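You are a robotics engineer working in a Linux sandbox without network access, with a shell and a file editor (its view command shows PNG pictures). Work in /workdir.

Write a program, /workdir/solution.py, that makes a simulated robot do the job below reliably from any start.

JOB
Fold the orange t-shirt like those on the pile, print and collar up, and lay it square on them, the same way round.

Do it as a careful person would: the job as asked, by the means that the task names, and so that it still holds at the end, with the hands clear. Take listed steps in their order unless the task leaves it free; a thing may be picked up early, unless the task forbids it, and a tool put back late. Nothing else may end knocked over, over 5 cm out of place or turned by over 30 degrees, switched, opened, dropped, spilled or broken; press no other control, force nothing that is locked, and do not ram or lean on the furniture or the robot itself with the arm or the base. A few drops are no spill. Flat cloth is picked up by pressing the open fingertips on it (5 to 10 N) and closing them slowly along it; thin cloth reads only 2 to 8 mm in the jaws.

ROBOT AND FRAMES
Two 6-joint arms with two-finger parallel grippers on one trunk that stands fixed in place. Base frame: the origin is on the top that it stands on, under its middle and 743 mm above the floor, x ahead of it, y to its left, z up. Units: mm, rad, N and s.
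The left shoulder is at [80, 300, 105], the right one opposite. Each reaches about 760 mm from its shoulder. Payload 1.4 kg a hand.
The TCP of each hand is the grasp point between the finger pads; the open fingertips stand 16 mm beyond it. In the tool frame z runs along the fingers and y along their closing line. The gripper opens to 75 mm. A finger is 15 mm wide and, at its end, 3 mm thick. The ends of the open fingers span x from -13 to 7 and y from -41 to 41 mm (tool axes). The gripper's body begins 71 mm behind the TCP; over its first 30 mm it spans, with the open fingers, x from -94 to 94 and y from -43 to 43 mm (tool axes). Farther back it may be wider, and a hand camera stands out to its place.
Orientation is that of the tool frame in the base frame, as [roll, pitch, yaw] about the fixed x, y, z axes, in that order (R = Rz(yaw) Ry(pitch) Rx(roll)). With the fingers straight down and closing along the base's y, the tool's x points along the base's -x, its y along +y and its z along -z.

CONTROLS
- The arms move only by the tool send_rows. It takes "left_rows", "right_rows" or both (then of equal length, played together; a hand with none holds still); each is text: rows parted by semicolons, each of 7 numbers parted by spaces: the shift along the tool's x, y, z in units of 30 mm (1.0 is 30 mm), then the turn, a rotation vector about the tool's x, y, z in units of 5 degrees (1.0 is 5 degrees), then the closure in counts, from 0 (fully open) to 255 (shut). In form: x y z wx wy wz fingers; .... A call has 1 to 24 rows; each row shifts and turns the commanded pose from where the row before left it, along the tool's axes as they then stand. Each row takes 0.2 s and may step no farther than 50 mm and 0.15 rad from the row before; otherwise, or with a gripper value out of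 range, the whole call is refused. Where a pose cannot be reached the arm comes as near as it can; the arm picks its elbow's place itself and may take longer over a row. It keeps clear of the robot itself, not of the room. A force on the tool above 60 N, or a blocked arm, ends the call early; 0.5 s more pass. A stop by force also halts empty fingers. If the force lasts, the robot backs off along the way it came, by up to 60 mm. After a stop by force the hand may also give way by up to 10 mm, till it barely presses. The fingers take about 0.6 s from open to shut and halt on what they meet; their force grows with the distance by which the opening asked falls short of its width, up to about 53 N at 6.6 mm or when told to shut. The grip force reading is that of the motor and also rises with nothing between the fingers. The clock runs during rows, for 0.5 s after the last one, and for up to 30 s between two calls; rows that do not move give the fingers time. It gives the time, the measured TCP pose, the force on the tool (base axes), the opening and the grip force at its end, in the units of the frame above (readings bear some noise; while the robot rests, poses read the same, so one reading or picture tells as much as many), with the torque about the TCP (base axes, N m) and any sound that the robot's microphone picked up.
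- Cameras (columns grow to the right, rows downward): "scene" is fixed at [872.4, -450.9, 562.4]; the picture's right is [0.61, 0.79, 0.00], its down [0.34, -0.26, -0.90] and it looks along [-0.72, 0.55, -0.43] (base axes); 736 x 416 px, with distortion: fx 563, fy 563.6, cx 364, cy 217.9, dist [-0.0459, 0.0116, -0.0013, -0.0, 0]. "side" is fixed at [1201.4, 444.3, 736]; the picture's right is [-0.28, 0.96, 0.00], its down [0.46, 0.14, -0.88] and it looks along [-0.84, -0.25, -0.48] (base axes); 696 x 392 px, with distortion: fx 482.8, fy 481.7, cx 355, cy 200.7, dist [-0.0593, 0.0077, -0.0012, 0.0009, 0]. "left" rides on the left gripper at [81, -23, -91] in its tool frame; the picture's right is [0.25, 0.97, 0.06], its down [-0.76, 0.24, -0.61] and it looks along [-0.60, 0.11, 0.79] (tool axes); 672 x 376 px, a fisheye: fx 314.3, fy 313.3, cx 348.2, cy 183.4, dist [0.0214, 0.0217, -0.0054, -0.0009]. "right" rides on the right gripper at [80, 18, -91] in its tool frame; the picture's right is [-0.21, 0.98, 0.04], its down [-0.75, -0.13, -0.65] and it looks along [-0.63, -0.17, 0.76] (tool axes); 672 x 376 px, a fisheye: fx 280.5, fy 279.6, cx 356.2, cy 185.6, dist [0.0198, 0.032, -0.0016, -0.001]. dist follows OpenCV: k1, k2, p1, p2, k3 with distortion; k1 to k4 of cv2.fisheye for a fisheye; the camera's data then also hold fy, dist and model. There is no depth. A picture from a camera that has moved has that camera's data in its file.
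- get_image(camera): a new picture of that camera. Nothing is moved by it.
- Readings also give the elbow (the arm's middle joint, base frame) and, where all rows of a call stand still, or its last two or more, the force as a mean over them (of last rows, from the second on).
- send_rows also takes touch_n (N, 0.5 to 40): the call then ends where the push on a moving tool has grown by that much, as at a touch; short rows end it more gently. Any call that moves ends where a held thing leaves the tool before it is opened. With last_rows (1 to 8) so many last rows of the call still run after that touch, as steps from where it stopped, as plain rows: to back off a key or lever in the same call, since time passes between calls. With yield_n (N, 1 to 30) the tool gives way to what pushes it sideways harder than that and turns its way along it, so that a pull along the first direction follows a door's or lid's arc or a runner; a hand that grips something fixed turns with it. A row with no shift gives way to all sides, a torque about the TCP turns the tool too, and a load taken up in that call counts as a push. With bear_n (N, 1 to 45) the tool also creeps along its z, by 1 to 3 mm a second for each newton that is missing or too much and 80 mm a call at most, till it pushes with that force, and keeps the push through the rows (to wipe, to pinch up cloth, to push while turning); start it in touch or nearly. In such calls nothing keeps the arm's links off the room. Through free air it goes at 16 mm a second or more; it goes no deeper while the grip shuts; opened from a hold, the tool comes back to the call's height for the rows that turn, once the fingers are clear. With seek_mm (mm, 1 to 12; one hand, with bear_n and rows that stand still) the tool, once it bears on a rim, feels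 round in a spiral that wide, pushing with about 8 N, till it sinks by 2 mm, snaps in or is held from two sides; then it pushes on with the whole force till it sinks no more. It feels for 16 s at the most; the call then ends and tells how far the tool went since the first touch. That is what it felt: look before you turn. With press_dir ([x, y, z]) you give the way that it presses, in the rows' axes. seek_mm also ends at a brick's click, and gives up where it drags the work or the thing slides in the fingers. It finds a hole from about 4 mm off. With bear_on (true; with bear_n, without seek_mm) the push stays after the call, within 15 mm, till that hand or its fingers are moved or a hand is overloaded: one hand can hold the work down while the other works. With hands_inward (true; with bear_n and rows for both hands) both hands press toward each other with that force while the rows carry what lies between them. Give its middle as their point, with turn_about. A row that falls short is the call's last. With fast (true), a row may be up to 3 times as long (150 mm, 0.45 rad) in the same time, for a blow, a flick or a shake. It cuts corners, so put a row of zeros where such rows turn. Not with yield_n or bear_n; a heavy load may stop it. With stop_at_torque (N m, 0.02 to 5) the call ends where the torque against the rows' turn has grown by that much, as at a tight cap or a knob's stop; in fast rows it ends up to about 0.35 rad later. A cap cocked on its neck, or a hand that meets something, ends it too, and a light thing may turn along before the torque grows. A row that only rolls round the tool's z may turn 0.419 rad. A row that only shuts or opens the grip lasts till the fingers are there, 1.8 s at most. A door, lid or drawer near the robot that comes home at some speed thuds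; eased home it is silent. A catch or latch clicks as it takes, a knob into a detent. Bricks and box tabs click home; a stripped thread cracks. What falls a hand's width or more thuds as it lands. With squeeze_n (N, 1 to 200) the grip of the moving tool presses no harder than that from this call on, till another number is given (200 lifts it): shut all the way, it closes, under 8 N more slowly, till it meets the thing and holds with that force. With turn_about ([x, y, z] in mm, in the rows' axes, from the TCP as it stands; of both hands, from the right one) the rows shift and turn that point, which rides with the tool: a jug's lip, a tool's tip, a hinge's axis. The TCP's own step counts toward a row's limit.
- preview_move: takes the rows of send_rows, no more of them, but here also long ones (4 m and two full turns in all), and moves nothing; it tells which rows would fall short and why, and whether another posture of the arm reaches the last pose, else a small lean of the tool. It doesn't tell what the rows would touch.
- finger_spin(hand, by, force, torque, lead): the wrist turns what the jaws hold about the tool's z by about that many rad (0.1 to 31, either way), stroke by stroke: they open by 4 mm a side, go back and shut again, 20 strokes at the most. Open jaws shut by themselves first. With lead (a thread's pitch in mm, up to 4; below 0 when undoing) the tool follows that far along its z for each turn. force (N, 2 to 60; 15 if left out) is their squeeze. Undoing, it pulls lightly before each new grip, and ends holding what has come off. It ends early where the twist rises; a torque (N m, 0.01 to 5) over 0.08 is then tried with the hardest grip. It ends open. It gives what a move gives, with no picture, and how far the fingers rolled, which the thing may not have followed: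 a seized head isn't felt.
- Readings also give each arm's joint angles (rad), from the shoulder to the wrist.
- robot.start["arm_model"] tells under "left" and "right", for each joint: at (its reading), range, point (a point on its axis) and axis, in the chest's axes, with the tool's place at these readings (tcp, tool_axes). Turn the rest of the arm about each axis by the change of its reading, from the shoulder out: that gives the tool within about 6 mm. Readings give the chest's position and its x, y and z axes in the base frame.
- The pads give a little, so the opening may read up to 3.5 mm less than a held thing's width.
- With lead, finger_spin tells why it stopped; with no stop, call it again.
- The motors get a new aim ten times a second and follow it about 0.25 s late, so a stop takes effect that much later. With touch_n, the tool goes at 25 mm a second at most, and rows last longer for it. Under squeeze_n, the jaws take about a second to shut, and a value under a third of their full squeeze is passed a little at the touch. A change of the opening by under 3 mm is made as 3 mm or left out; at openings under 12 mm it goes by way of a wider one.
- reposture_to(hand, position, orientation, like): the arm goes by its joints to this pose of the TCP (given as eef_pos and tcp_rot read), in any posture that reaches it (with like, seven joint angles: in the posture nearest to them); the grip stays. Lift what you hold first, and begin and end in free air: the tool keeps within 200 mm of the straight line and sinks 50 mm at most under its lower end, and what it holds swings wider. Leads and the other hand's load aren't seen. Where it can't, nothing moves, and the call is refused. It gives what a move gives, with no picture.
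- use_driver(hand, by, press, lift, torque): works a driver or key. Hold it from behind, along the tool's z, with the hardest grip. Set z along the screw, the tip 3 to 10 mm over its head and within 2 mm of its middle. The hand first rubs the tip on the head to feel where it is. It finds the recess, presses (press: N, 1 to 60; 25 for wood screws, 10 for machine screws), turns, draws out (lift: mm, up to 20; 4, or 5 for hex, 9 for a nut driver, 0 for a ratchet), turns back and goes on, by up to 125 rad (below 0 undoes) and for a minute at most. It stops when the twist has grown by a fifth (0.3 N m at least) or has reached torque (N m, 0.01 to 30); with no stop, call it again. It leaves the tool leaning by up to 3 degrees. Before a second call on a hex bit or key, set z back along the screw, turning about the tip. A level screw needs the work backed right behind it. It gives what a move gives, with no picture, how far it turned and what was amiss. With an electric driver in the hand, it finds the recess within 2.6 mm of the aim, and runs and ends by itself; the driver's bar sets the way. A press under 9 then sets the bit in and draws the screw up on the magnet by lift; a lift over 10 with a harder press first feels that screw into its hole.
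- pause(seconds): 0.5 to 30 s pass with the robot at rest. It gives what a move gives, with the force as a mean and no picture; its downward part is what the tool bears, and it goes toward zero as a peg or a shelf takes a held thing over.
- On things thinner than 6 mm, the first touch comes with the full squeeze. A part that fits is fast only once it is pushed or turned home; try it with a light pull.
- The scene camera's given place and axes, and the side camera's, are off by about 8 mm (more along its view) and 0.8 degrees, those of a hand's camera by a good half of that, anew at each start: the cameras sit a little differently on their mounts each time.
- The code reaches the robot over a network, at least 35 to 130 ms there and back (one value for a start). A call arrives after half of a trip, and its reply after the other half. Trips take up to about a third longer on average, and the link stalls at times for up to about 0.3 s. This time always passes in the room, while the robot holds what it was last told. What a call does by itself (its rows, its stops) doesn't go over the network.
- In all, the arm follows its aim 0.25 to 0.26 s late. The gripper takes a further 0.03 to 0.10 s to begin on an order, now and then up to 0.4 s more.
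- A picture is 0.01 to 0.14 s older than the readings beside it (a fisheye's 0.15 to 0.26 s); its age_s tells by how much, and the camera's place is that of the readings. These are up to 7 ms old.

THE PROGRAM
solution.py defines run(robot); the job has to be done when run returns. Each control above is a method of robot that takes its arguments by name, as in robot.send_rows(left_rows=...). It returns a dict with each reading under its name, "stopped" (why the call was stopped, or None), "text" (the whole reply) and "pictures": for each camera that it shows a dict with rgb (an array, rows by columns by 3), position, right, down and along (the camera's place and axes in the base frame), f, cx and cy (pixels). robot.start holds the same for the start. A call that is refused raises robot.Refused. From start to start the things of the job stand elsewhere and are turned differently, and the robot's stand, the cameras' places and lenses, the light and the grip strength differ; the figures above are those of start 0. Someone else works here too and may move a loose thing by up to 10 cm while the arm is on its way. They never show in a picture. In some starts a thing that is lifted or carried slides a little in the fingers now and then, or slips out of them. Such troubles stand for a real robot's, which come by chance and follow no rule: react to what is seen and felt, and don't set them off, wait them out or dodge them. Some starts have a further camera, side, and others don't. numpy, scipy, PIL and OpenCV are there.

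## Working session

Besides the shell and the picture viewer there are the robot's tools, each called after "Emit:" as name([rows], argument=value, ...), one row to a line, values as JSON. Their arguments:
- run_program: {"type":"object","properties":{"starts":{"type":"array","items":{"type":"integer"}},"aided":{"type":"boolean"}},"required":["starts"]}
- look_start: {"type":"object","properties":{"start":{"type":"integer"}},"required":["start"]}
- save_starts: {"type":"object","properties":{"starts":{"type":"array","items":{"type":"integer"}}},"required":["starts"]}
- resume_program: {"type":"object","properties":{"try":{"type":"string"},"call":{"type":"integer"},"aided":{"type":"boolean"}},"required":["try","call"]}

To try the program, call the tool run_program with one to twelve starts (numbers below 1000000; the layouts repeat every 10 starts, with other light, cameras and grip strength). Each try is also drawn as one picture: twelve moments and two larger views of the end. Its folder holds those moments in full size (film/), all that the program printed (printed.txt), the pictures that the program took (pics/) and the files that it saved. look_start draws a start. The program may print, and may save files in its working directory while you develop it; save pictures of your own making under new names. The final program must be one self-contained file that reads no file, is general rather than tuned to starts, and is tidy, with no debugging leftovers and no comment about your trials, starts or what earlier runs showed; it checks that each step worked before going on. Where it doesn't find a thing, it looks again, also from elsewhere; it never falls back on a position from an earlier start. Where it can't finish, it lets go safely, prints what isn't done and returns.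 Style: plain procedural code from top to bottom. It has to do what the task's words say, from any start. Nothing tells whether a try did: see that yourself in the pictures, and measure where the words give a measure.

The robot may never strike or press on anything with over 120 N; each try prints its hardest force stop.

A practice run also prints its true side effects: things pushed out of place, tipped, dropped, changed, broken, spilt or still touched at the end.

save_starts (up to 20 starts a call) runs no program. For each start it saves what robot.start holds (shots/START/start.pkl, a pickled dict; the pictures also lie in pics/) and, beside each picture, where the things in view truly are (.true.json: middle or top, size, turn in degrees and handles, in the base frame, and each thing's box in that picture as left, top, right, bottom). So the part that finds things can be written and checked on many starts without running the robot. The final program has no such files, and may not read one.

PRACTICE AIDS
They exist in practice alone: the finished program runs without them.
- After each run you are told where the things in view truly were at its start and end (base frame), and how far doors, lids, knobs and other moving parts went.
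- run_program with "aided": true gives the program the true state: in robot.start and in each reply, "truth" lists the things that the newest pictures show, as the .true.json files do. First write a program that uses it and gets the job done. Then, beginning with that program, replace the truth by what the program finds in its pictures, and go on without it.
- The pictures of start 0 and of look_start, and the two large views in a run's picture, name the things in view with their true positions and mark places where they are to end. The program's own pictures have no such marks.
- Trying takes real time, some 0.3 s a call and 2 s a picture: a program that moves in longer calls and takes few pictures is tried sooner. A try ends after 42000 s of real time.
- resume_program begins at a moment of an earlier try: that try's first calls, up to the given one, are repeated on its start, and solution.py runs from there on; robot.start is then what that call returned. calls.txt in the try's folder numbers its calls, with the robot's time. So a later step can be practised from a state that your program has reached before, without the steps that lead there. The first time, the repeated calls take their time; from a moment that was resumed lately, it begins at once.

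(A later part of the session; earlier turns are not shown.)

```bash
cd /workdir/dev && head -c 29000 ../src/d_find.py
```

```text
# ---------------------------------------------------------------- finding the table, the shirt and the pile

PLAN = make_grid([350, 0], 900, 5.0)
OWN = make_grid([0, 0], 290, 2.0)
BOARD_RIM = 18.0
FOOT_PLATE = (42.0, 105.0)

# Half the outline of a shirt, from the hem to the neck: along its length and across it, from the middle of its body.
HALF_SHIRT = np.array([[-200, 151], [30, 152], [17, 187], [102, 240], [149, 160], [190, 62], [201, 51], [191, 28], [188, 1]], float)
SHIRT = np.r_[HALF_SHIRT, HALF_SHIRT[::-1] * [1, -1]]
CORNERS = ((-165, 116), (-20, 116), (82, 182), (145, 70))


def spot(thing, local):
    """Base-frame places of points given along and across a thing."""
    ahead = heading(thing["angle"])
    return thing["centre"] + thing["scale"] * np.asarray(local, float) @ [ahead, left_of(ahead)]


def local_of(thing, xy):
    ahead = heading(thing["angle"])
    return (np.asarray(xy) - thing["centre"]) @ np.column_stack([ahead, left_of(ahead)]) / thing["scale"]


def pose_of(thing):
    return np.r_[thing["centre"], thing["angle"]]


def moved(thing, pose):
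    return {**thing, "centre": pose[:2], "angle": pose[2]}


def with_maps(thing, chart):
    """The thing with maps of its cloth and of its height in its own frame."""
    cloth, height = (sample(chart["grid"], chart[name], spot(thing, OWN["xy"])) for name in ("cloth", "height"))
    return {**thing, "chart": chart, "cloth": cloth > 0.5, "height": height}


def edge_from(thing, local, toward):
    """Where the cloth ends, going from a point of the thing in a direction; all in the thing's own frame."""
    ray = np.asarray(local, float) + np.arange(0, 260.0)[:, None] * unit(toward)
    outside = sample(OWN, thing["cloth"], ray) < 0.5
    return ray[outside.argmax() if outside.any() else -1]


def along_outline(corners, step):
    return np.vstack([np.linspace(a, b, int(np.linalg.norm(b - a) / step) + 1, endpoint=False) for a, b in zip(corners, np.roll(corners, -1, 0))])


def filled(grid, corners):
    cells = ((corners - grid["corner"]) / grid["step"])[:, ::-1]
    return cv2.fillPoly(np.zeros(grid["xy"].shape[:2], np.uint8), [cells.round().astype(np.int32)], 1) > 0


def depth_in(mask, step):
    """How far each cell lies inside the mask; below zero outside it."""
    return step * np.where(mask, ndimage.distance_transform_edt(mask) - 0.5, 0.5 - ndimage.distance_transform_edt(~mask))


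def joined_to(mask, seeds):
    labels = ndimage.label(mask)[0]
    return mask & np.isin(labels, labels[seeds & mask])


def steep_part(rig, view):
    return np.linalg.norm(PLAN["xy"] - view["place"][:2], axis=2) < 2.4 * (view["place"][2] - rig["table"])


def table_seen(rig, view):
    """The cells of the plan in which the view shows bare table top. Its colour is the greenest that is common around the cloth."""
    steep = steep_part(rig, view)
    cloth = morph((from_above(view, "cloth", PLAN, rig["table"]) > 0.5) & steep, cv2.MORPH_OPEN, 9)
    bare = (from_above(view, "bare", PLAN, rig["table"]) > 0.99) & steep
    redness, yellowness, brightness = tones(from_above(view, "rgb", PLAN, rig["table"]))
    greenness = yellowness - redness
    ring = morph(cloth, cv2.MORPH_DILATE, 12) & bare & (redness < view["orange"] - 0.53)
    if ring.sum() < 200:
        return np.zeros_like(bare)
    ring &= greenness > np.percentile(greenness[ring], 80) - 0.12
    red, yellow, bright, green = (np.median(layer[ring]) for layer in (redness, yellowness, brightness, greenness))
    table = bare & (redness < red + 0.1) & (yellowness > yellow - 0.2) & (greenness > green - 0.13) & (np.abs(brightness - bright) < 0.5)
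    return joined_to(morph(table, cv2.MORPH_OPEN, 1), ring)


def draw_plan(rig, views, known=False):
    """Notes where the views show table, cloth and other things, and from that the part of the room that has no walls.

    known: the cells that were free table before.
    """
    table = np.any([table_seen(rig, view) for view in views], 0)
    cloth, bare = (sum(from_above(view, layer, PLAN, rig["table"]) * steep_part(rig, view) for view in views) for layer in ("cloth", "bare"))
    rig["top"] = (known | table) & ~morph((bare > 1.9) & (cloth < 0.1) & ~table & table.any(), cv2.MORPH_OPEN, 3)
    rig["cloth"] = cloth > 0.5 + bare
    balls = np.vstack([arm_balls(hand, q) for hand, q in rig["first"].items()])
    rims = balls[:, None, :2] + (balls[:, None, 3:] + 25) * heading(np.arange(16) * np.pi / 8).T
    inner = morph(morph(rig["top"] | morph(rig["cloth"], cv2.MORPH_OPEN, 12), cv2.MORPH_CLOSE, 8), cv2.MORPH_ERODE, 6)
    cameras = [view["place"][:2] for view in views]
    rig["room"] = ConvexHull(np.vstack([*rims, PLAN["xy"][inner], cameras, *rig["fixed"].values()])).equations


def widest_patch(mask):
    """The middle of the widest patch in a mask of the plan, and half its width."""
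    depth = depth_in(mask, PLAN["step"])
    deepest = joined_to(depth > depth.max() - 15, depth == depth.max())
    return PLAN["xy"][deepest].mean(0).astype(float), depth.max()


def nearer_hand(xy):
    return min(HANDS, key=lambda hand: np.linalg.norm(xy - BASE[hand]))


def look_around(rig, hand, centre, stands, z=0.0):
    """Views of a place. A stand gives the aim's and the camera's offsets (outward, sideways), the camera's height and the roll."""
    sign = 1.0 if rig["joints"][hand][5] + 0.001 * BASE[hand][1] > 0 else -1.0
    out = unit(centre - BASE[hand])
    axes = np.array([out, sign * left_of(out)])
    return [look(rig, hand, [*(centre + np.array(aim) @ axes), z], [*(centre + np.array(eye) @ axes), height], sign * roll)
            for aim, eye, height, roll in stands]


WIDE_STANDS = [((0, 90), (0, 70), 450, 1.9), ((0, -90), (0, -90), 450, 1.9)]
VARIED_STANDS = [((40, 50), (60, 120), 260, 1.2), ((60, 0), (-40, 0), 240, 0.0), ((-60, 0), (-120, 0), 240, -0.3),
                 ((0, -50), (0, -120), 260, -1.2), ((0, -70), (0, -60), 420, -1.9), ((0, 90), (0, 80), 420, -1.9)]
NEAR_STANDS = [((0, 0), (-20, 110), 400, 1.9), ((0, 0), (-190, 0), 390, 1.9), ((0, 0), (-20, -110), 400, 1.9), ((0, 0), (40, 0), 350, 1.9)]


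def survey(rig):
    """Finds the cloth, and calibrates both arms on its weave. Returns the views that were taken, and the cloth's middle."""
    start = rig["robot"].start
    views = [make_view({**rig, "reply": start}, camera, picture) for camera, picture in start["pictures"].items()]
    draw_plan(rig, views)
    searches = [np.array(xy, float) for xy in ((330, 80), (330, -80), (380, 330), (380, -330))]
    for attempt in range(7):
        centre, radius = widest_patch(rig["cloth"])
        if radius < (110 if attempt else 50):
            centre = searches[attempt % len(searches)]
        views += look_around(rig, nearer_hand(centre), centre, WIDE_STANDS)
        draw_plan(rig, views)
        centre, radius = widest_patch(rig["cloth"])
        if radius < 110:
            continue
        near = nearer_hand(centre)
        views = look_around(rig, OTHER[near], centre, WIDE_STANDS + VARIED_STANDS)
        views += look_around(rig, near, centre, WIDE_STANDS + VARIED_STANDS)
        views += [take_view(rig, camera) for camera in rig["fixed"]]
        grid = make_grid(centre, 190, 1.4)
        marks = [weave_marks(rig, view, grid, CLOTH_TOP) for view in views]
        richest = np.argsort([-len(m["xy"]) for m in marks])[:2]
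        pairs = {(min(i, j), max(i, j)) for i in range(len(views)) for j in (*richest, 0, 8, max(i - 1, 0)) if i != j}
        ties = [link for i, j in sorted(pairs) for link in tie(marks[i], marks[j], CLOTH_TOP, 1.5, 110)]
        if len(ties) >= 15:
            calibrate(rig, ties)
            if np.percentile([link["miss"] for link in ties], 90) < 1.3 and max(np.abs(v["play"] / PLAY_SPREAD).max() for v in views) < 4:
                draw_plan(rig, views)
                return views, widest_patch(rig["cloth"])[0]
        for flaws in rig["flaws"].values():
            flaws[:] = 0
        views = views[-4:]
    raise Unfinished("no shirt was found lying open on the table")


def fresh_map(rig, views, centre, half, height):
    """A map of cloth that is about `height` high, with the views first brought into agreement on it."""
    grid = make_grid(centre, min(half, 200), 1.3)
    marks = [weave_marks(rig, view, grid, height) for view in views]
    ties = [link for a, b in itertools.combinations(marks, 2) for link in tie(a, b, height, min(2 * height - 8, 40), 30)]
    if ties:
        calibrate(rig, ties, play_only=True)
    return cloth_map(rig, views, centre, half, height)


def fit_outline(grid, depth, outline_of, x, extra=lambda x: []):
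    """The values x, near the given ones, for which the points outline_of(x) lie best on the edge of a mask; and the misfit."""
    def misses(step):
        return np.r_[sample(grid, depth, outline_of(x + step - 100), -60), extra(x + step - 100)]

    for softness in (25, 4):
        fit = least_squares(misses, np.full(len(x), 100.0), loss="cauchy", f_scale=softness, diff_step=0.005, max_nfev=30)
        x = x + fit.x - 100
    return x, fit.cost


def fit_shirt(chart, sides, near=None):
    """Lays the outline of a shirt, folded in to about `sides` (right, left), on the map. near: the shirt as it was last known."""
    grid = chart["grid"]
    rim = along_outline(SHIRT, 6)
    rim = rim[(rim[:, 1] > sides[0] + 15) & (rim[:, 1] < sides[1] - 15)]
    creases = np.array([[v, side] for side in sides if abs(side) < 150 for v in range(-180, 170, 20)]).reshape(-1, 2)
    depth = depth_in(chart["cloth"], grid["step"])
    middle = grid["xy"][joined_to(depth > 0.6 * depth.max(), depth == depth.max())].mean(0)

    def posed(x):
        return {"centre": x[:2], "angle": x[2] / 200, "scale": near["scale"] if near else np.clip(1 + x[3] / 200, 0.85, 1.2)}

    def points(x):
        wider = np.sign(creases[:, 1]) * (x[3] + x[4] * creases[:, 0] / 200)
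        return spot(posed(x), np.r_[rim, creases + np.outer(wider, [0, 1])])

    angles = near["angle"] + np.array([-0.5, 0, 0.5]) if near else np.arange(12) * np.pi / 6
    fits = [fit_outline(grid, depth, points, np.r_[middle, 200 * a, 0, 0], lambda x: 0.2 * x[3:]) for a in angles]
    shirt = posed(min(fits, key=lambda fit: fit[1])[0])
    outline = np.c_[SHIRT[:, 0], np.clip(SHIRT[:, 1], *sides)]
    inside = filled(grid, spot(shirt, outline))
    cloth = joined_to(ndimage.binary_fill_holes(morph(chart["cloth"], cv2.MORPH_OPEN, 2)), inside)
    return with_maps({**shirt, "sides": list(sides), "outline": outline, "covered": cloth[inside].mean()}, {**chart, "cloth": cloth})


def find_flaps(shirt):
    """The large parts that lie turned over on the shirt, by side (-1 or 1): where the tip of each lies, and where it belongs.

    Such a flap is the mirror image of a part that is missing from the outline.
    """
    flaps = {}
    labels, count = ndimage.label(morph(filled(OWN, shirt["outline"]) & ~shirt["cloth"], cv2.MORPH_OPEN, 6))
    for missing in (labels == label + 1 for label in range(count)):
        crease, part = OWN["xy"][morph(missing, cv2.MORPH_DILATE, 1) & shirt["cloth"]], OWN["xy"][missing]
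        if len(crease) < 30:
            continue
        middle = crease.mean(0)
        out = np.linalg.svd(crease - middle)[2][1]
        out *= np.sign((part.mean(0) - middle) @ out)
        home = max(along_outline(SHIRT, 6), key=lambda point: point @ out - 5 * max(np.linalg.norm(part - point, axis=1).min(), 12))
        length, side = (home - middle) @ out, int(np.sign(home[1]))
        tip = home - (2 * length - 14) * out
        on, beside = (np.median(sample(OWN, shirt["height"], tip + np.outer(np.arange(*span), out))) for span in ((10, length - 14), (-30, -8)))
        if length > 50 and on > beside + 3.5 and abs(shirt["sides"][side > 0]) > 150:
            flaps[side] = tip, home
    return flaps


def packet_outline(length, width):
    half = np.array([[-length / 2, width / 2], [length / 2 - 20, width / 2], [length / 2 - 6, 64], [length / 2, 50], [length / 2 - 7, 28], [length / 2 - 8, 1]])
    return np.r_[half, half[::-1] * [1, -1]]


def fit_packet(chart, lowest, angle=None):
    """The folded shirt in the map that rises over `lowest`, or None. angle: about where its collar points, if that is known.

    The collar lies at the end that the print leaves free.
    """
    grid, warmth = chart["grid"], sum(tones(chart["rgb"])[:2])
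    cloth = ndimage.binary_fill_holes(morph(chart["cloth"], cv2.MORPH_CLOSE, 4))
    depth = depth_in(ndimage.binary_fill_holes(morph(cloth & (chart["height"] > lowest), cv2.MORPH_CLOSE, 12)), grid["step"])
    if depth.max() < 45:
        return None
    core = joined_to(depth > 30, depth == depth.max())
    body = cloth & (depth_in(core, grid["step"]) > -75) & ~morph(cloth & (chart["height"] < lowest), cv2.MORPH_OPEN, 6)
    body = joined_to(morph(body, cv2.MORPH_OPEN, 3), core)
    depth = depth_in(body, grid["step"])
    ink = grid["xy"][(warmth < 0.82 * np.median(warmth[core])) & (depth > 20)]
    corners = len(packet_outline(1, 1))
    blend = np.array([np.eye(corners)[k] * t + np.eye(corners)[k - 1] * (1 - t) for k in range(corners)
                      for t in (np.linspace(0.15, 0.85, 16) if k in (0, 1, corners - 1) else [0.5])])

    def posed(x):
        size = np.clip(x[3:], 115, 280)
        return {"centre": x[:2], "angle": x[2] / 100, "scale": 1.0, "size": size, "outline": packet_outline(*size)}

    def print_area(x):
        along, across = local_of(posed(x), ink).T
        return np.where((along < posed(x)["size"][0] / 2 - 78) & (np.abs(across) < 62), 1, -2).sum() * grid["step"] ** 2

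    fits = [fit_outline(grid, depth, lambda x: spot(posed(x), blend @ posed(x)["outline"]), np.r_[grid["xy"][core].mean(0), 100 * a, 195, 165])
            for a in (np.arange(8) * np.pi / 4 if angle is None else angle + np.array([-0.4, 0, 0.4]))]
    x = min(fits, key=lambda fit: fit[1] - print_area(fit[0]))[0]
    return with_maps({**posed(x), "top": np.median(chart["height"][core]), "print": print_area(x)}, {**chart, "cloth": body})


def pile_part(rig, grid, margin):
    """The cells of a grid that the pile covers, with a margin."""
    return (np.abs(local_of(rig["pile"], grid["xy"])) < rig["pile"]["size"] / 2 + margin).all(2)


def note_free(rig, thing):
    """Notes how far each place lies inside the part of the table that holds nothing but this thing, and how far from robot and pile."""
    under = sample(OWN, thing["cloth"], local_of(thing, PLAN["xy"])) > 0.5
    rig["top"] = rig["top"] | morph(under, cv2.MORPH_ERODE, 4)
    standing = pile_part(rig, PLAN, BOARD_RIM) | (np.linalg.norm(PLAN["xy"], axis=2) < MAST_BALLS[0, 3])
    for base in BASE.values():
        standing |= (np.abs(PLAN["xy"] - base) < FOOT_PLATE).all(2)
    rig["free"] = depth_in(morph(rig["top"] | under, cv2.MORPH_CLOSE, 4) & ~standing, PLAN["step"])
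    rig["clear"] = depth_in(~standing, PLAN["step"])


def watch(rig):
    """Keeps the fixed cameras' views of the table as it has just been mapped."""
    rig["watched"] = [take_view(rig, camera) for camera in rig["fixed"]]


def disturbed(rig, part, height, carrying=False):
    """Whether the fixed cameras show that cloth of about this height has been moved since, in a part of the plan.

    While a hand carries cloth, only the cloth that has gone counts, and none that has come.
    """
    changes = []
    for before in rig["watched"]:
        views = before, take_view(rig, before["camera"])
        cloth, bare = ([from_above(view, layer, PLAN, rig["table"] + height) > 0.9 for view in views] for layer in ("cloth", "bare"))
        changed = cloth[0] & bare[1] if carrying else cloth[0] & bare[1] | bare[0] & cloth[1]
        changes.append(morph(changed & part, cv2.MORPH_OPEN, 1).sum() * PLAN["step"] ** 2)
    alarm = max(changes, default=0) > 3000 + 1500 * rig["alarms"]
    rig["alarms"] += alarm
    return alarm


def see_folded(rig, centre, height, lowest, angle=None):
    """The folded shirt that lies about there and about so high, or None. The camera follows it if it lies aside."""
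    for _ in range(3):
        views = look_around(rig, nearer_hand(centre), centre, NEAR_STANDS, height)
        chart = fresh_map(rig, views, centre, 190, height)
        if lowest < 10:
            chart["cloth"] &= ~pile_part(rig, chart["grid"], 8)
            draw_plan(rig, views, rig["top"])
        packet = fit_packet(chart, lowest, angle)
        if packet is None or np.linalg.norm(packet["centre"] - centre) < 45:
            break
        centre = packet["centre"]
    return packet


def find_pile(rig, views, shirt):
    """Notes the pile of folded shirts, which is looked for in these views first, and then all round the shirt."""
    aside = np.abs(local_of(shirt, PLAN["xy"]) / (np.abs(shirt["outline"]).max(0) - [0, 60])).max(2) > 1
    aside &= ~morph(filled(PLAN, spot(shirt, shirt["outline"])), cv2.MORPH_DILATE, 4)
    for search in (None, (600, 300), (600, -300), (480, 560), (480, -560), (650, 0)):
        if search:
            views = look_around(rig, nearer_hand(search), np.array(search, float), WIDE_STANDS)
        cloth, bare = (sum(from_above(view, layer, PLAN, rig["table"] + 45) for view in views) for layer in ("cloth", "bare"))
        centre, radius = widest_patch(morph(cloth > 0.5 + bare, cv2.MORPH_CLOSE, 4) & aside & (np.linalg.norm(PLAN["xy"], axis=2) < 950))
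        pile = see_folded(rig, centre, 48, 28) if radius > 35 else None
        if pile and pile["print"] > 1500 and 130 < pile["size"][1] < pile["size"][0] < 240:
            rig["pile"] = pile
            return
    raise Unfinished("the pile of folded shirts was not found")


def see_shirt(rig, shirt):
    """The shirt as it lies now, near where it was thought to be."""
    for _ in range(3):
        views = [view for hand in HANDS for view in look_around(rig, hand, shirt["centre"], WIDE_STANDS)]
        folds = sum(abs(side) < 150 for side in shirt["sides"])
        chart = fresh_map(rig, views, shirt["centre"], 300, 8 + 5 * folds)
        chart["cloth"] &= ~pile_part(rig, chart["grid"], 8)
        before, shirt = shirt["centre"], fit_shirt(chart, shirt["sides"], shirt)
        if np.linalg.norm(shirt["centre"] - before) < 50:
            break
    if shirt["covered"] < 0.65:
        raise Unfinished("the shirt has lost its shape")
    draw_plan(rig, views, rig["top"])
    note_free(rig, shirt)
    watch(rig)
    return {**shirt, "flaps": find_flaps(shirt)}


def see_packet(rig, packet):
    """The folded shirt as it lies on the table now, near where it was thought to be."""
    centre, angle = packet["centre"], packet["angle"]
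    packet = see_folded(rig, centre, 30, 3, angle) or see_folded(rig, centre + [-40, 0], 30, 3, angle)
    if packet is None:
        raise Unfinished("the folded shirt was lost from sight")
    note_free(rig, packet)
    watch(rig)
    return packet


def find_things(rig):
    """Finds the table, the pile and the shirt. Returns the shirt."""
    views, centre = survey(rig)
    high = [view for view in views if view["camera"] in HANDS and view["place"][2] > 350]
    shirt = fit_shirt(cloth_map(rig, high[:2] + high[-2:], centre, 300, CLOTH_TOP), (-300, 300))
    find_pile(rig, views, shirt)
    shirt = see_shirt(rig, shirt)
    rig["shape"] = shirt["cloth"]
    return shirt
```

```bash
cd /workdir/dev && cat ../src/e_grip.py ../src/f_fold.py
```

```text
# ---------------------------------------------------------------- gripping and leading cloth

PRESS = 7.0
FLAP_PRESS = 4.5
SLIDE_PRESS = 3.5
THINNEST = 1.1
OBSTACLE_HEIGHT = 72.0
HOVER = 55.0
COURSE = 13


def tool_axes(closing, lean=0.0):
    """Fingers down and closing along this heading, then leaned about the closing line."""
    return turn(np.multiply.outer(closing, UP)) @ [[0, 1, 0], [1, 0, 0], [0, 0, -1]] @ turn(np.multiply.outer(lean, AXES[1]))


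def pinch_axes(out, twists, twist_cost=1.0, dip=0.0):
    """The tool axes that can pinch an edge which faces the heading `out`, and their costs. The closing line dips outward by an angle."""
    flip, twist, lean = np.array(list(itertools.product((0, np.pi), twists, np.linspace(-0.8, 0.8, 9)))).T
    axes = turn(np.r_[left_of(heading(out)), 0] * dip) @ tool_axes(out + flip + twist, lean)
    return axes, twist_cost * twist ** 2 + 0.7 * lean ** 2 + 12 * np.maximum(np.abs(lean) - 0.45, 0) ** 2


def make_grip(tips, opening, axes, turns=0.0, out=(0, 0), shares=((1.0, 0.0),)):
    """A grip: the fingertips' course with the hand's turn at each place, and the heading of the edge that is pinched.

    axes gives the tool axes to choose from, with their costs; shares gives parts of the turns that will do, with theirs.
    """
    return {"tips": np.array(tips), "turns": np.zeros_like(tips) + turns, "opening": opening, "axes": axes, "out": np.array(out),
            "shares": shares, "thickness": THINNEST, "press": PRESS}


def check_points(grip):
    """A few places and turns of a grip: over its start, there with the fingers still open, along its course, and over its end."""
    picks = np.r_[0, 0, np.linspace(0, len(grip["tips"]) - 1, 7).round(), -1].astype(int)
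    tips = grip["tips"][picks]
    tips[:2, :2] += 0.5 * grip["opening"] * grip["out"]
    tips[[0, -1], 2] += HOVER
    return tips, grip["turns"][picks]


def obstacle_gap(rig, balls):
    """How far the balls stay from all that may stand on the table."""
    beside, over = sample(PLAN, rig["free"], balls[..., :2], -50), balls[..., 2] - rig["table"] - OBSTACLE_HEIGHT
    return (np.where((beside > 0) & (over > 0), np.hypot(beside, over), np.maximum(beside, over)) - balls[..., 3]).min(-1)


def tightest(rig, balls):
    """An arm's least gap to the robot itself, the table, and things on it."""
    low = (balls[..., WRIST_AND_PALM, 2] - balls[..., WRIST_AND_PALM, 3]).min(-1) - rig["table"]
    return np.minimum.reduce([own_gap(balls) - 10, 2 * low + 10, obstacle_gap(rig, balls[..., FROM_WRIST, :])])


def crowding(rig, balls):
    """A cost for an arm that comes close to anything, or to where walls may be."""
    return (np.minimum(tightest(rig, balls) - 18, 0) / 12) ** 2 + (np.minimum(room_gap(rig, balls), 0) / 200) ** 2


def hand_choices(rig, hand, grip, count):
    """The best ways in which this hand can make a grip: costs, the grip with tool axes R and its turns, balls at the check points."""
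    (axes, costs), (shares, more) = grip["axes"], np.array(grip["shares"]).T
    tips, turns = check_points(grip)
    for failed in (plan[hand] for plan in rig["failed"] if hand in plan):
        nearness = np.exp(-np.sum((failed["tips"][0] - grip["tips"][0]) ** 2) / 70 ** 2)
        costs = costs + 12 * nearness * np.maximum((axes * failed["R"]).sum((1, 2)) - 2.8, 0)
    q = inverse(hand, tips, turn(shares[:, None, None] * turns) @ axes[:, None, None]).reshape(-1, len(tips), 6)
    costs = np.add.outer(costs, more).ravel() + (overreach(q[:, 1:3], 0.05).max(1) / 0.06) ** 2 + 8 * (overreach(q[:, 1:-1]) ** 2).sum(1)
    best = np.argsort(costs)[:3 * count]
    balls = arm_balls(hand, nearest_possible(hand, tips, q[best])).astype(np.float32)
    costs = costs[best] + crowding(rig, balls).sum(1)
    order = np.argsort(costs)[:count]
    grips = [{**grip, "R": axes[k // len(shares)], "turns": shares[k % len(shares)] * grip["turns"]} for k in best[order]]
    return costs[order], grips, balls[order]


def plan_grips(rig, grips, count=16):
    """Ways to share one or two grips among the hands, the cheapest first: (cost, each hand's grip)."""
    plans = []
    for order in itertools.permutations(HANDS, len(grips)):
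        if grips[0].get("hand", order[0]) != order[0]:
            continue
        costs, choices, balls = zip(*(hand_choices(rig, hand, grip, count) for hand, grip in zip(order, grips)))
        total = costs[0]
        if len(grips) == 2:
            total = np.add.outer(*costs) + (np.minimum(arms_gap(grips, balls[0][:, None], balls[1][None]) - 35, 0) / 12) ** 2
        for picks in np.ndindex(total.shape):
            plans.append((total[picks], {hand: choice[k] for hand, choice, k in zip(order, choices, picks)}))
    return sorted(plans, key=lambda plan: plan[0])


def course_joints(rig, hand, grip, tips, turns, q=None, level=0.0):
    way = []
    for tip, G in zip(tips, turn(turns)):
        q = joints_for(rig, hand, tip, G @ grip["R"], q, level)
        way.append(q)
    return np.array(way)


def arms_gap(grips, first, second):
    """The least gap between two arms' balls, at the check points at which both are at work."""
    return gap(first, second)[..., :min(grip.get("stays", COURSE) for grip in grips)].min(-1)


def workable(rig, plans, limit):
    """Some plans under a cost limit that keep the arms clear of everything, the cheapest first: cost, plan and motor angles."""
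    for cost, plan in [plans[k] for k in (0, 1, 2, 3, 5, 7, 11, 16, 24, 36, 54, 80, 120) if k < len(plans) and plans[k][0] < limit]:
        ways = {hand: course_joints(rig, hand, grip, *check_points(grip)) for hand, grip in plan.items()}
        balls = [arm_balls(hand, way) for hand, way in ways.items()]
        if min(tightest(rig, b).min() for b in balls) > 0 and (len(balls) == 1 or arms_gap(plan.values(), *balls) > 12):
            yield cost, plan, ways


def choose(rig, plans, limit):
    """The cheapest of the plans that the robot can follow, or None if all of those cost more than the limit."""
    for _, plan, ways in workable(rig, plans, limit):
        if within_reach(rig, ways):
            return plan
        rig["failed"].append(plan)
    return None


def approach(rig, goals, openings):
    """Brings hands to the given motor angles, two of them from apart. A hand without a goal is parked."""
    first = apart({hand: goals.get(hand, parked(rig, hand)) for hand in HANDS})
    return travel(rig, first, openings) and follow(rig, {hand: [(q, openings[hand])] for hand, q in goals.items()})


def pressing(hand, q, force):
    """The motor angles that make the soft joints press the fingertips down with this force."""
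    places, frames = link_frames(hand, q)
    tip = places[5] + frames[5] @ (TCP + TIP)
    torques = np.cross(np.einsum("jab,jb->ja", frames, AXES), tip - places) @ (-force * UP)
    return np.clip(q + torques / STIFFNESS, Q_LOW - 0.02, Q_HIGH + 0.02)


def pinch_joints(rig, hand, grip, opening, height):
    """Motor angles at which the inner finger stands over the grip's place, whatever the opening, and the lower one so high."""
    R = grip["R"]
    span = R[:, 1] * np.sign(R[:2, 1] @ grip["out"]) * max(opening - 5, 0)
    return joints_for(rig, hand, grip["tips"][0] + np.r_[span[:2], abs(span[2])] / 2 + height * UP, R, level=300)


def touch_down(rig, plan):
    """Brings the open fingertips down on their places. Returns how much higher than reckoned each hand met them, or None."""
    openings = {hand: grip["opening"] for hand, grip in plan.items()}
    stops = [(height, 0) for height in (HOVER + 10, 40, 20, 6)] + [(-1, 0.3), (-2, 0.7), (-3, 1.0)]
    ways = {hand: [(pressing(hand, pinch_joints(rig, hand, grip, grip["opening"], height), share * grip["press"]), grip["opening"])
                   for height, share in stops] for hand, grip in plan.items()}
    if not approach(rig, {hand: way[0][0] for hand, way in ways.items()}, openings) or not follow(rig, ways) or disturbed(rig, rig["free"] > 0, 10):
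        return None
    return {hand: tip_pose(rig, hand, read_joints(rig["reply"], hand))[0][2] - abs(grip["R"][2, 1]) * grip["opening"] / 2 - grip["tips"][0, 2]
            for hand, grip in plan.items()}


def pinch(rig, plan):
    """Presses the open fingertips down astride the edges, and sweeps the outer fingers in. Tells whether all hands hold cloth."""
    felt = touch_down(rig, plan)
    if not felt:
        return False
    shares = [*np.linspace(1, 0, int(max(grip["opening"] for grip in plan.values()) / 5) + 1), 0]
    ways = {hand: [(pressing(hand, pinch_joints(rig, hand, grip, share * grip["opening"], felt[hand]), grip["press"] + 0.1 * (k % 2)), share * grip["opening"])
                   for k, share in enumerate(shares)] for hand, grip in plan.items()}
    return follow(rig, ways) and all(holding(rig, hand, grip["thickness"]) for hand, grip in plan.items())


def holding(rig, hand, least=THINNEST, most=np.inf):
    """Whether the hand's fingers stand as far apart as the cloth that they should hold is thick."""
    return least < rig["reply"][hand + "_gripper_width"] < most


def lead(rig, plan, part):
    """Leads the gripped cloth along a part of its course. Tells whether it is still held."""
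    ways = {hand: [(q, 0.0) for q in course_joints(rig, hand, grip, grip["tips"][part], grip["turns"][part], rig["joints"][hand])]
            for hand, grip in plan.items()}
    return follow(rig, ways) and all(holding(rig, hand) for hand in plan)


def let_go(rig, hands, opening=28.0):
    """Opens the fingers and draws them out of the cloth the way they point."""
    ways = {}
    for hand in hands:
        q, ways[hand] = read_joints(rig["reply"], hand), []
        tip, R = tip_pose(rig, hand, q)
        upper = R[:, 1] * R[2, 1]
        for share, back, lift in ((0.5, 0.2, 0), (1, 0.5, 0), (1, 3, 0), (1, 14, 0), (1, 28, 4), (1, 36, 30), (1, 36, 60)):
            q = joints_for(rig, hand, tip + upper * share * opening / 2 - back * R[:, 2] + lift * UP, R, q)
            ways[hand].append((q, share * opening))
    follow(rig, ways)
    step_apart(rig)


def slide_grip(rig, places, angles, opening):
    """A press on the cloth that is then slid through these places and turned through these angles."""
    tips = np.c_[places, np.full(len(places), rig["table"] + 2)]
    return {**make_grip(tips, opening, pinch_axes(0, np.arange(8) * np.pi / 8, 0.0), np.outer(angles - angles[0], UP)), "press": SLIDE_PRESS}


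def progress(rig, plan):
    """The place of their course at which the hands stand."""
    poses = {hand: tip_pose(rig, hand, read_joints(rig["reply"], hand)) for hand in plan}
    return sum(np.linalg.norm(grip["tips"] - poses[hand][0], axis=1) + 30 * np.linalg.norm(turn(grip["turns"]) @ grip["R"] - poses[hand][1], axis=(1, 2))
               for hand, grip in plan.items()).argmin()


def slide(rig, plan):
    """Presses open fingertips lightly on the cloth and slides it along. Returns the place of the course that they came to."""
    felt, reached = touch_down(rig, plan), 0
    if felt:
        ways = {hand: course_joints(rig, hand, grip, grip["tips"] + felt[hand] * UP, grip["turns"], level=300) for hand, grip in plan.items()}
        ways = {hand: [(pressing(hand, q, SLIDE_PRESS), plan[hand]["opening"]) for q in way] for hand, way in ways.items()}
        reached = COURSE - 1 if follow(rig, ways, pace=0.6) else progress(rig, plan)
    if reached < COURSE - 1:
        rig["failed"].append(plan)
    rise(rig, plan)
    return reached


def rise(rig, hands):
    """Lifts the hands straight up from where they are."""
    ways = {}
    for hand in hands:
        q = read_joints(rig["reply"], hand)
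        tip, R = tip_pose(rig, hand, q)
        ways[hand] = [(joints_for(rig, hand, tip + height * UP, R, q), rig["opening"][hand]) for height in (0, 6, 30, 60)]
    follow(rig, ways)
    step_apart(rig)


# ---------------------------------------------------------------- making room for a step

def footing(rig, thing, poses):
    """Costs for a thing that lies beyond the free table at these poses (x, y, angle)."""
    outline = along_outline(thing["outline"] * thing["scale"], 45)
    ahead = np.moveaxis(heading(poses[..., 2, None]), 0, -1)
    xy = poses[..., None, :2] + outline[:, :1] * ahead + outline[:, 1:] * ahead[..., ::-1] * [-1, 1]
    return sum(((np.minimum(sample(PLAN, rig[layer], xy, -50) - 10, 0) / give) ** 2).sum(-1) for layer, give in (("free", 28), ("clear", 14)))


def sliding_path(rig, thing, goal):
    """The poses through which a thing is slid to a goal's, bowed out round what is in the way; and the cost of that."""
    t = np.linspace(0, 1, COURSE)[:, None]
    bows = np.array(list(itertools.product(range(-100, 101, 20), range(-100, 101, 20), [0])), float)
    paths = (1 - t) * pose_of(thing) + t * pose_of(goal) + bows[:, None] * (1 - np.abs(2 * t - 1) ** 3)
    costs = footing(rig, thing, paths)
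    costs = np.maximum(costs - np.minimum.accumulate(costs, 1) - costs[:, -1:], 0).mean(1) + (bows ** 2).sum(1) / 130 ** 2
    return paths[costs.argmin()], costs.min()


def best_place(rig, thing, grips_at):
    """Where the thing should be slid so that the grips that grips_at gives for it are easy: the cost, and the thing there."""
    here = pose_of(thing)
    steps = np.stack(np.meshgrid(np.arange(-15, 16), np.arange(-22, 23), np.arange(-18, 19)), -1).reshape(-1, 3)
    moves = steps * [20, 20, np.pi / 18]
    inside = sample(PLAN, rig["free"], here[:2] + moves[:, :2]) > 0.4 * np.ptp(thing["outline"][[0, -1], 1])
    steps, moves = steps[inside], moves[inside]
    effort = np.linalg.norm(moves / [700, 700, 2.2], axis=1) + 0.4 * moves.any(1) + footing(rig, thing, here + moves)
    steps, moves, effort = (a[effort < 15] for a in (steps, moves, effort))
    costs = {}

    def cost_at(k):
        if k not in costs:
            goal = moved(thing, here + moves[k])
            plans = plan_grips(rig, grips_at(goal), 8)
            costs[k] = effort[k] + plans[0][0]
            if costs[k] == min(costs.values()):
                costs[k] = effort[k] + sliding_path(rig, thing, goal)[1] + next(workable(rig, plans[:4], np.inf), [plans[0][0] + 10])[0]
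        return costs[k]

    left, least = effort.copy(), 50.0
    while len(left) and left.min() < least and len(costs) < 700:
        k = left.argmin()
        least = min(least, cost_at(k))
        left[np.abs(steps - steps[k]).sum(1) <= (2 if costs[k] < 15 else 4)] = np.inf
    for _ in range(3):
        for best in sorted(costs, key=costs.get)[:2]:
            for k in np.flatnonzero((np.abs(steps - steps[best]).sum(1) == 1) & (effort < costs[best])):
                cost_at(k)
    if not costs:
        return np.inf, thing
    best = min(costs, key=costs.get)
    return costs[best], moved(thing, here + moves[best])


def shift(rig, thing, goal):
    """Slides the thing toward a goal, as far as the arms reach in one go. Returns it where it should lie then.

    A shirt rumples least when it is turned by the two corners that go ahead.
    """
    path = sliding_path(rig, thing, goal)[0]
    presses = [(0.0, [(0, 0)])]
    if "sides" in thing:
        right, left = np.clip(thing["sides"], -135, 135) + [35, -35]
        swing = (path[-1, 2] - path[0, 2]) * max(left - right - 90, 0) / 55
        presses = [(abs(swing), [(110, 0), (-110, 0)]), (max(swing, 0), [(105, right), (-120, left)]), (max(-swing, 0), [(105, left), (-120, right)])]
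    t = np.linspace(0, 1, COURSE)
    for share, limit in ((1, 3), (0.6, 3), (1, 15), (0.6, 15), (0.35, 60)):
        poses = np.column_stack([np.interp(share * t, t, values) for values in path.T])
        move = poses[-1] - poses[0]
        ahead = poses + np.outer(t, np.r_[8 * unit(move[:2]), np.clip(move[2] / 3, -0.12, 0.12)])
        plans = [(cost + share * risk, plan) for risk, points in presses for cost, plan in plan_grips(
            rig, [slide_grip(rig, [spot(moved(thing, pose), at) for pose in ahead], ahead[:, 2], 90 - 15 * len(points)) for at in points])]
        plan = choose(rig, sorted(plans, key=lambda plan: plan[0]), limit)
        if plan:
            return moved(thing, poses[slide(rig, plan)])
    return thing


def inner_points(cloth, points):
    """The nearest places to these that lie well inside a shirt's cloth."""
    inner = OWN["xy"][depth_in(cloth, OWN["step"]) > 30]
    return inner[np.linalg.norm(inner - np.asarray(points)[:, None], axis=2).argmin(1)]


def stretch_grips(rig, shirt):
    """By how much two corners of the shirt have come nearer than they were at first, and the presses that draw them apart."""
    right, left = np.array(shirt["sides"]) + [35, -35]
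    corners = inner_points(rig["shape"], [[along, np.clip(side * across, right, left)] for along, across in CORNERS for side in (-1, 1)])
    found = inner_points(shirt["cloth"], corners)
    spans = np.linalg.norm(found - found[:, None], axis=2)
    short = (np.linalg.norm(corners - corners[:, None], axis=2) - spans) * (spans > 170)
    a, b = np.unravel_index(short.argmax(), short.shape)
    strokes = [np.linspace(found[k], corners[k] + 8 * unit(found[k] - found[other]), COURSE) for k, other in ((a, b), (b, a))]
    return short.max(), [slide_grip(rig, spot(shirt, stroke), np.zeros(COURSE), 30) for stroke in strokes]


def smooth(rig, shirt):
    """Draws rumples out of the shirt, for as long as that helps. Returns the shirt as it lies then."""
    for _ in range(5):
        short, grips = stretch_grips(rig, shirt)
        plan = choose(rig, plan_grips(rig, grips), 40) if short > rig["slack"] else None
        if not plan:
            break
        slide(rig, plan)
        area, shirt = shirt["cloth"].sum(), see_shirt(rig, shirt)
        if shirt["cloth"].sum() < 1.006 * area:
            rig["slack"] = stretch_grips(rig, shirt)[0] + 15
    return shirt


def make_room(rig, thing, grips_at, see):
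    """Slides the thing till the grips that grips_at gives for it can be made. Returns the thing and the plan of the grips, if any."""
    for attempt in range(7):
        if not grips_at(thing):
            return thing, None
        plans = plan_grips(rig, grips_at(thing))
        cost, goal = best_place(rig, thing, grips_at)
        plan = choose(rig, plans, cost - footing(rig, thing, pose_of(thing)) + 0.3 + attempt ** 2)
        if plan:
            return thing, plan
        if np.array_equal(pose_of(goal), pose_of(thing)):
            goal = moved(thing, np.r_[thing["centre"] + 25 * heading(2.4 * attempt), thing["angle"]])
        thing = see(rig, shift(rig, thing, goal))
    raise Unfinished("the shirt cannot be brought within reach")


# ---------------------------------------------------------------- folding

EDGE_BITE = 24.0
FLAP_BITE = 32.0
SHOULDER_BITE = 42.0

# By how much the hand may lean ahead at the end of a fold, and what that costs.
SIDE_LEANS = ((1.0, 0.0), (0.8, 0.5), (0.6, 2.0))
LEANS = ((0.9, 0.0), (0.6, 0.15), (0.3, 0.5), (0.0, 1.5))


def fold_grip(rig, thing, at, end, landing, opening, dip, arch, leans):
    """A pinch at a point of the thing that is led over in an arc to the point `end`, with the hand leaning ahead more and more."""
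    start, end, t = spot(thing, at), spot(thing, end), np.linspace(0, 1, COURSE)
    out = unit(start - end)
    heights = rig["table"] + 1 + arch * np.linalg.norm(start - end) / 2 * np.sin(np.pi * t) + landing * t
    tips = np.c_[(start + end) / 2 + np.outer(np.cos(np.pi * t), start - end) / 2, heights]
    return make_grip(tips, opening, pinch_axes(angle_of(out), (-0.25, 0, 0.25), 8.0, dip), np.outer(t, [*left_of(-out), 0]), out, leans)


def flap_grips(rig, shirt, side):
    """The grip that turns a flap on this side back, if there is one. The sweeping finger stays high, so that it spares the cloth below."""
    if side not in shirt["flaps"]:
        return []
    tip, home = shirt["flaps"][side]
    out = unit(home - tip)
    grip = fold_grip(rig, shirt, tip + FLAP_BITE * out, home - 0.7 * FLAP_BITE * out, 12, FLAP_BITE + 16, -0.25, 0.6, LEANS[:3])
    return [{**grip, "press": FLAP_PRESS}]


def side_grips(rig, shirt, side, bite=EDGE_BITE):
    """The grips at cuff and hem that fold one side (-1 or 1) of the shirt in to the pile's width, as far as it isn't yet."""
    crease = rig["crease"] / shirt["scale"]
    second = abs(shirt["sides"][side < 0]) < 150
    alongs, edges = OWN["xy"][:, 0, 0], (side * OWN["xy"][..., 1] * shirt["cloth"]).max(1)
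    out = np.flatnonzero(ndimage.minimum_filter1d(edges, 21) > crease + 28)
    if not len(out):
        return []
    cuff, hem = (out[np.abs(alongs[out] - along).argmin()] for along in (78, -174))
    places = [(cuff, 15, 18 + 10 * second), (hem, 3, 18)]
    if alongs[cuff] - alongs[hem] < 120:
        places = [(out[edges[out].argmax()], 15, 25)]
    return [fold_grip(rig, shirt, (alongs[k], side * (edges[k] - bite)), (alongs[k], side * (2 * (crease + spare) - edges[k] + bite)),
                      landing, bite + 20, 0.05, 0.7, SIDE_LEANS) for k, spare, landing in places]


def half_grips(rig, shirt, bite, thickness):
    """The grips at the shoulders that lay the collar over to the hem."""
    hem = edge_from(shirt, (-120, 0), (-1, 0))[0]
    grips = []
    for across in (-56, 56):
        at = edge_from(shirt, (120, across), (1, 0)) - [bite, 0]
        end = (hem + SHIRT[:, 0].max() - at[0] + 9, across + 5)
        grips.append({**fold_grip(rig, shirt, at, end, 35, min(bite + 22, 75), 0.05, 0.8, LEANS), "thickness": thickness})
    return grips


def fold(rig, plan):
    """Pinches, leads over and lets go. If the cloth slips out before it is well over, it is led back. Tells whether it went over."""
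    over = pinch(rig, plan)
    if over and not all(lead(rig, plan, slice(first, first + 3)) for first in (0, 3, 6)):
        over = False
        lead(rig, plan, slice(progress(rig, plan), None, -1))
    if over and not lead(rig, plan, slice(9, None)):
        lead(rig, plan, slice(progress(rig, plan), None))
    let_go(rig, plan)
    rig["failed"] = [] if over else rig["failed"] + [plan]
    return over


def see_smooth(rig, shirt):
    return smooth(rig, see_shirt(rig, shirt))


def turn_back(rig, shirt, side):
    """Opens out a sleeve or a corner that lies turned over on this side of the shirt. Returns the shirt as it lies then."""
    if side in shirt["flaps"]:
        shirt = make_room(rig, smooth(rig, shirt), lambda placed: side_grips(rig, placed, side), see_smooth)[0]
    for _ in range(3):
        shirt, plan = make_room(rig, shirt, lambda placed: flap_grips(rig, placed, side), see_smooth)
        if not plan:
            break
        fold(rig, plan)
        shirt = see_smooth(rig, shirt)
        rig["shape"] = shirt["cloth"]
    return shirt


def fold_side(rig, shirt, side):
    """Folds one side of the shirt in. Returns the shirt as it lies then."""
    shirt = turn_back(rig, shirt, side)
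    for attempt in range(5):
        shirt, plan = make_room(rig, smooth(rig, shirt), lambda placed: side_grips(rig, placed, side, EDGE_BITE + 4 * attempt), see_smooth)
        if plan and fold(rig, plan):
            shirt["sides"][side > 0] = side * rig["crease"]
        shirt = see_shirt(rig, shirt)
        if not side_grips(rig, shirt, side):
            return shirt
    raise Unfinished("a side of the shirt is not folded in")


def fold_sides(rig, shirt):
    """Folds both sides in to the pile's width, beginning with one that has a flap. Returns the shirt as it lies then."""
    rig["crease"] = np.clip(76.5 * shirt["scale"], *(rig["pile"]["size"][1] / 2 - np.array([20, 7])))
    first = min(shirt["flaps"] or (1, -1), key=lambda side: best_place(rig, shirt, lambda placed: side_grips(rig, placed, side))[0])
    return fold_side(rig, fold_side(rig, shirt, first), -first)


def fold_half(rig, shirt):
    """Lays the shirt's upper half over its lower one, so that print and collar come up. Returns the packet."""
    for attempt in range(5):
        shirt, plan = make_room(rig, smooth(rig, shirt), lambda placed: half_grips(rig, placed, SHOULDER_BITE + 5 * attempt, 2.3 - 0.3 * attempt), see_smooth)
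        if fold(rig, plan):
            packet = see_packet(rig, {"centre": spot(shirt, (-100, 0)), "angle": shirt["angle"] + np.pi})
            if packet["print"] > 1000:
                return packet
        shirt = see_shirt(rig, shirt)
    raise Unfinished("the shirt is not folded in half")
```

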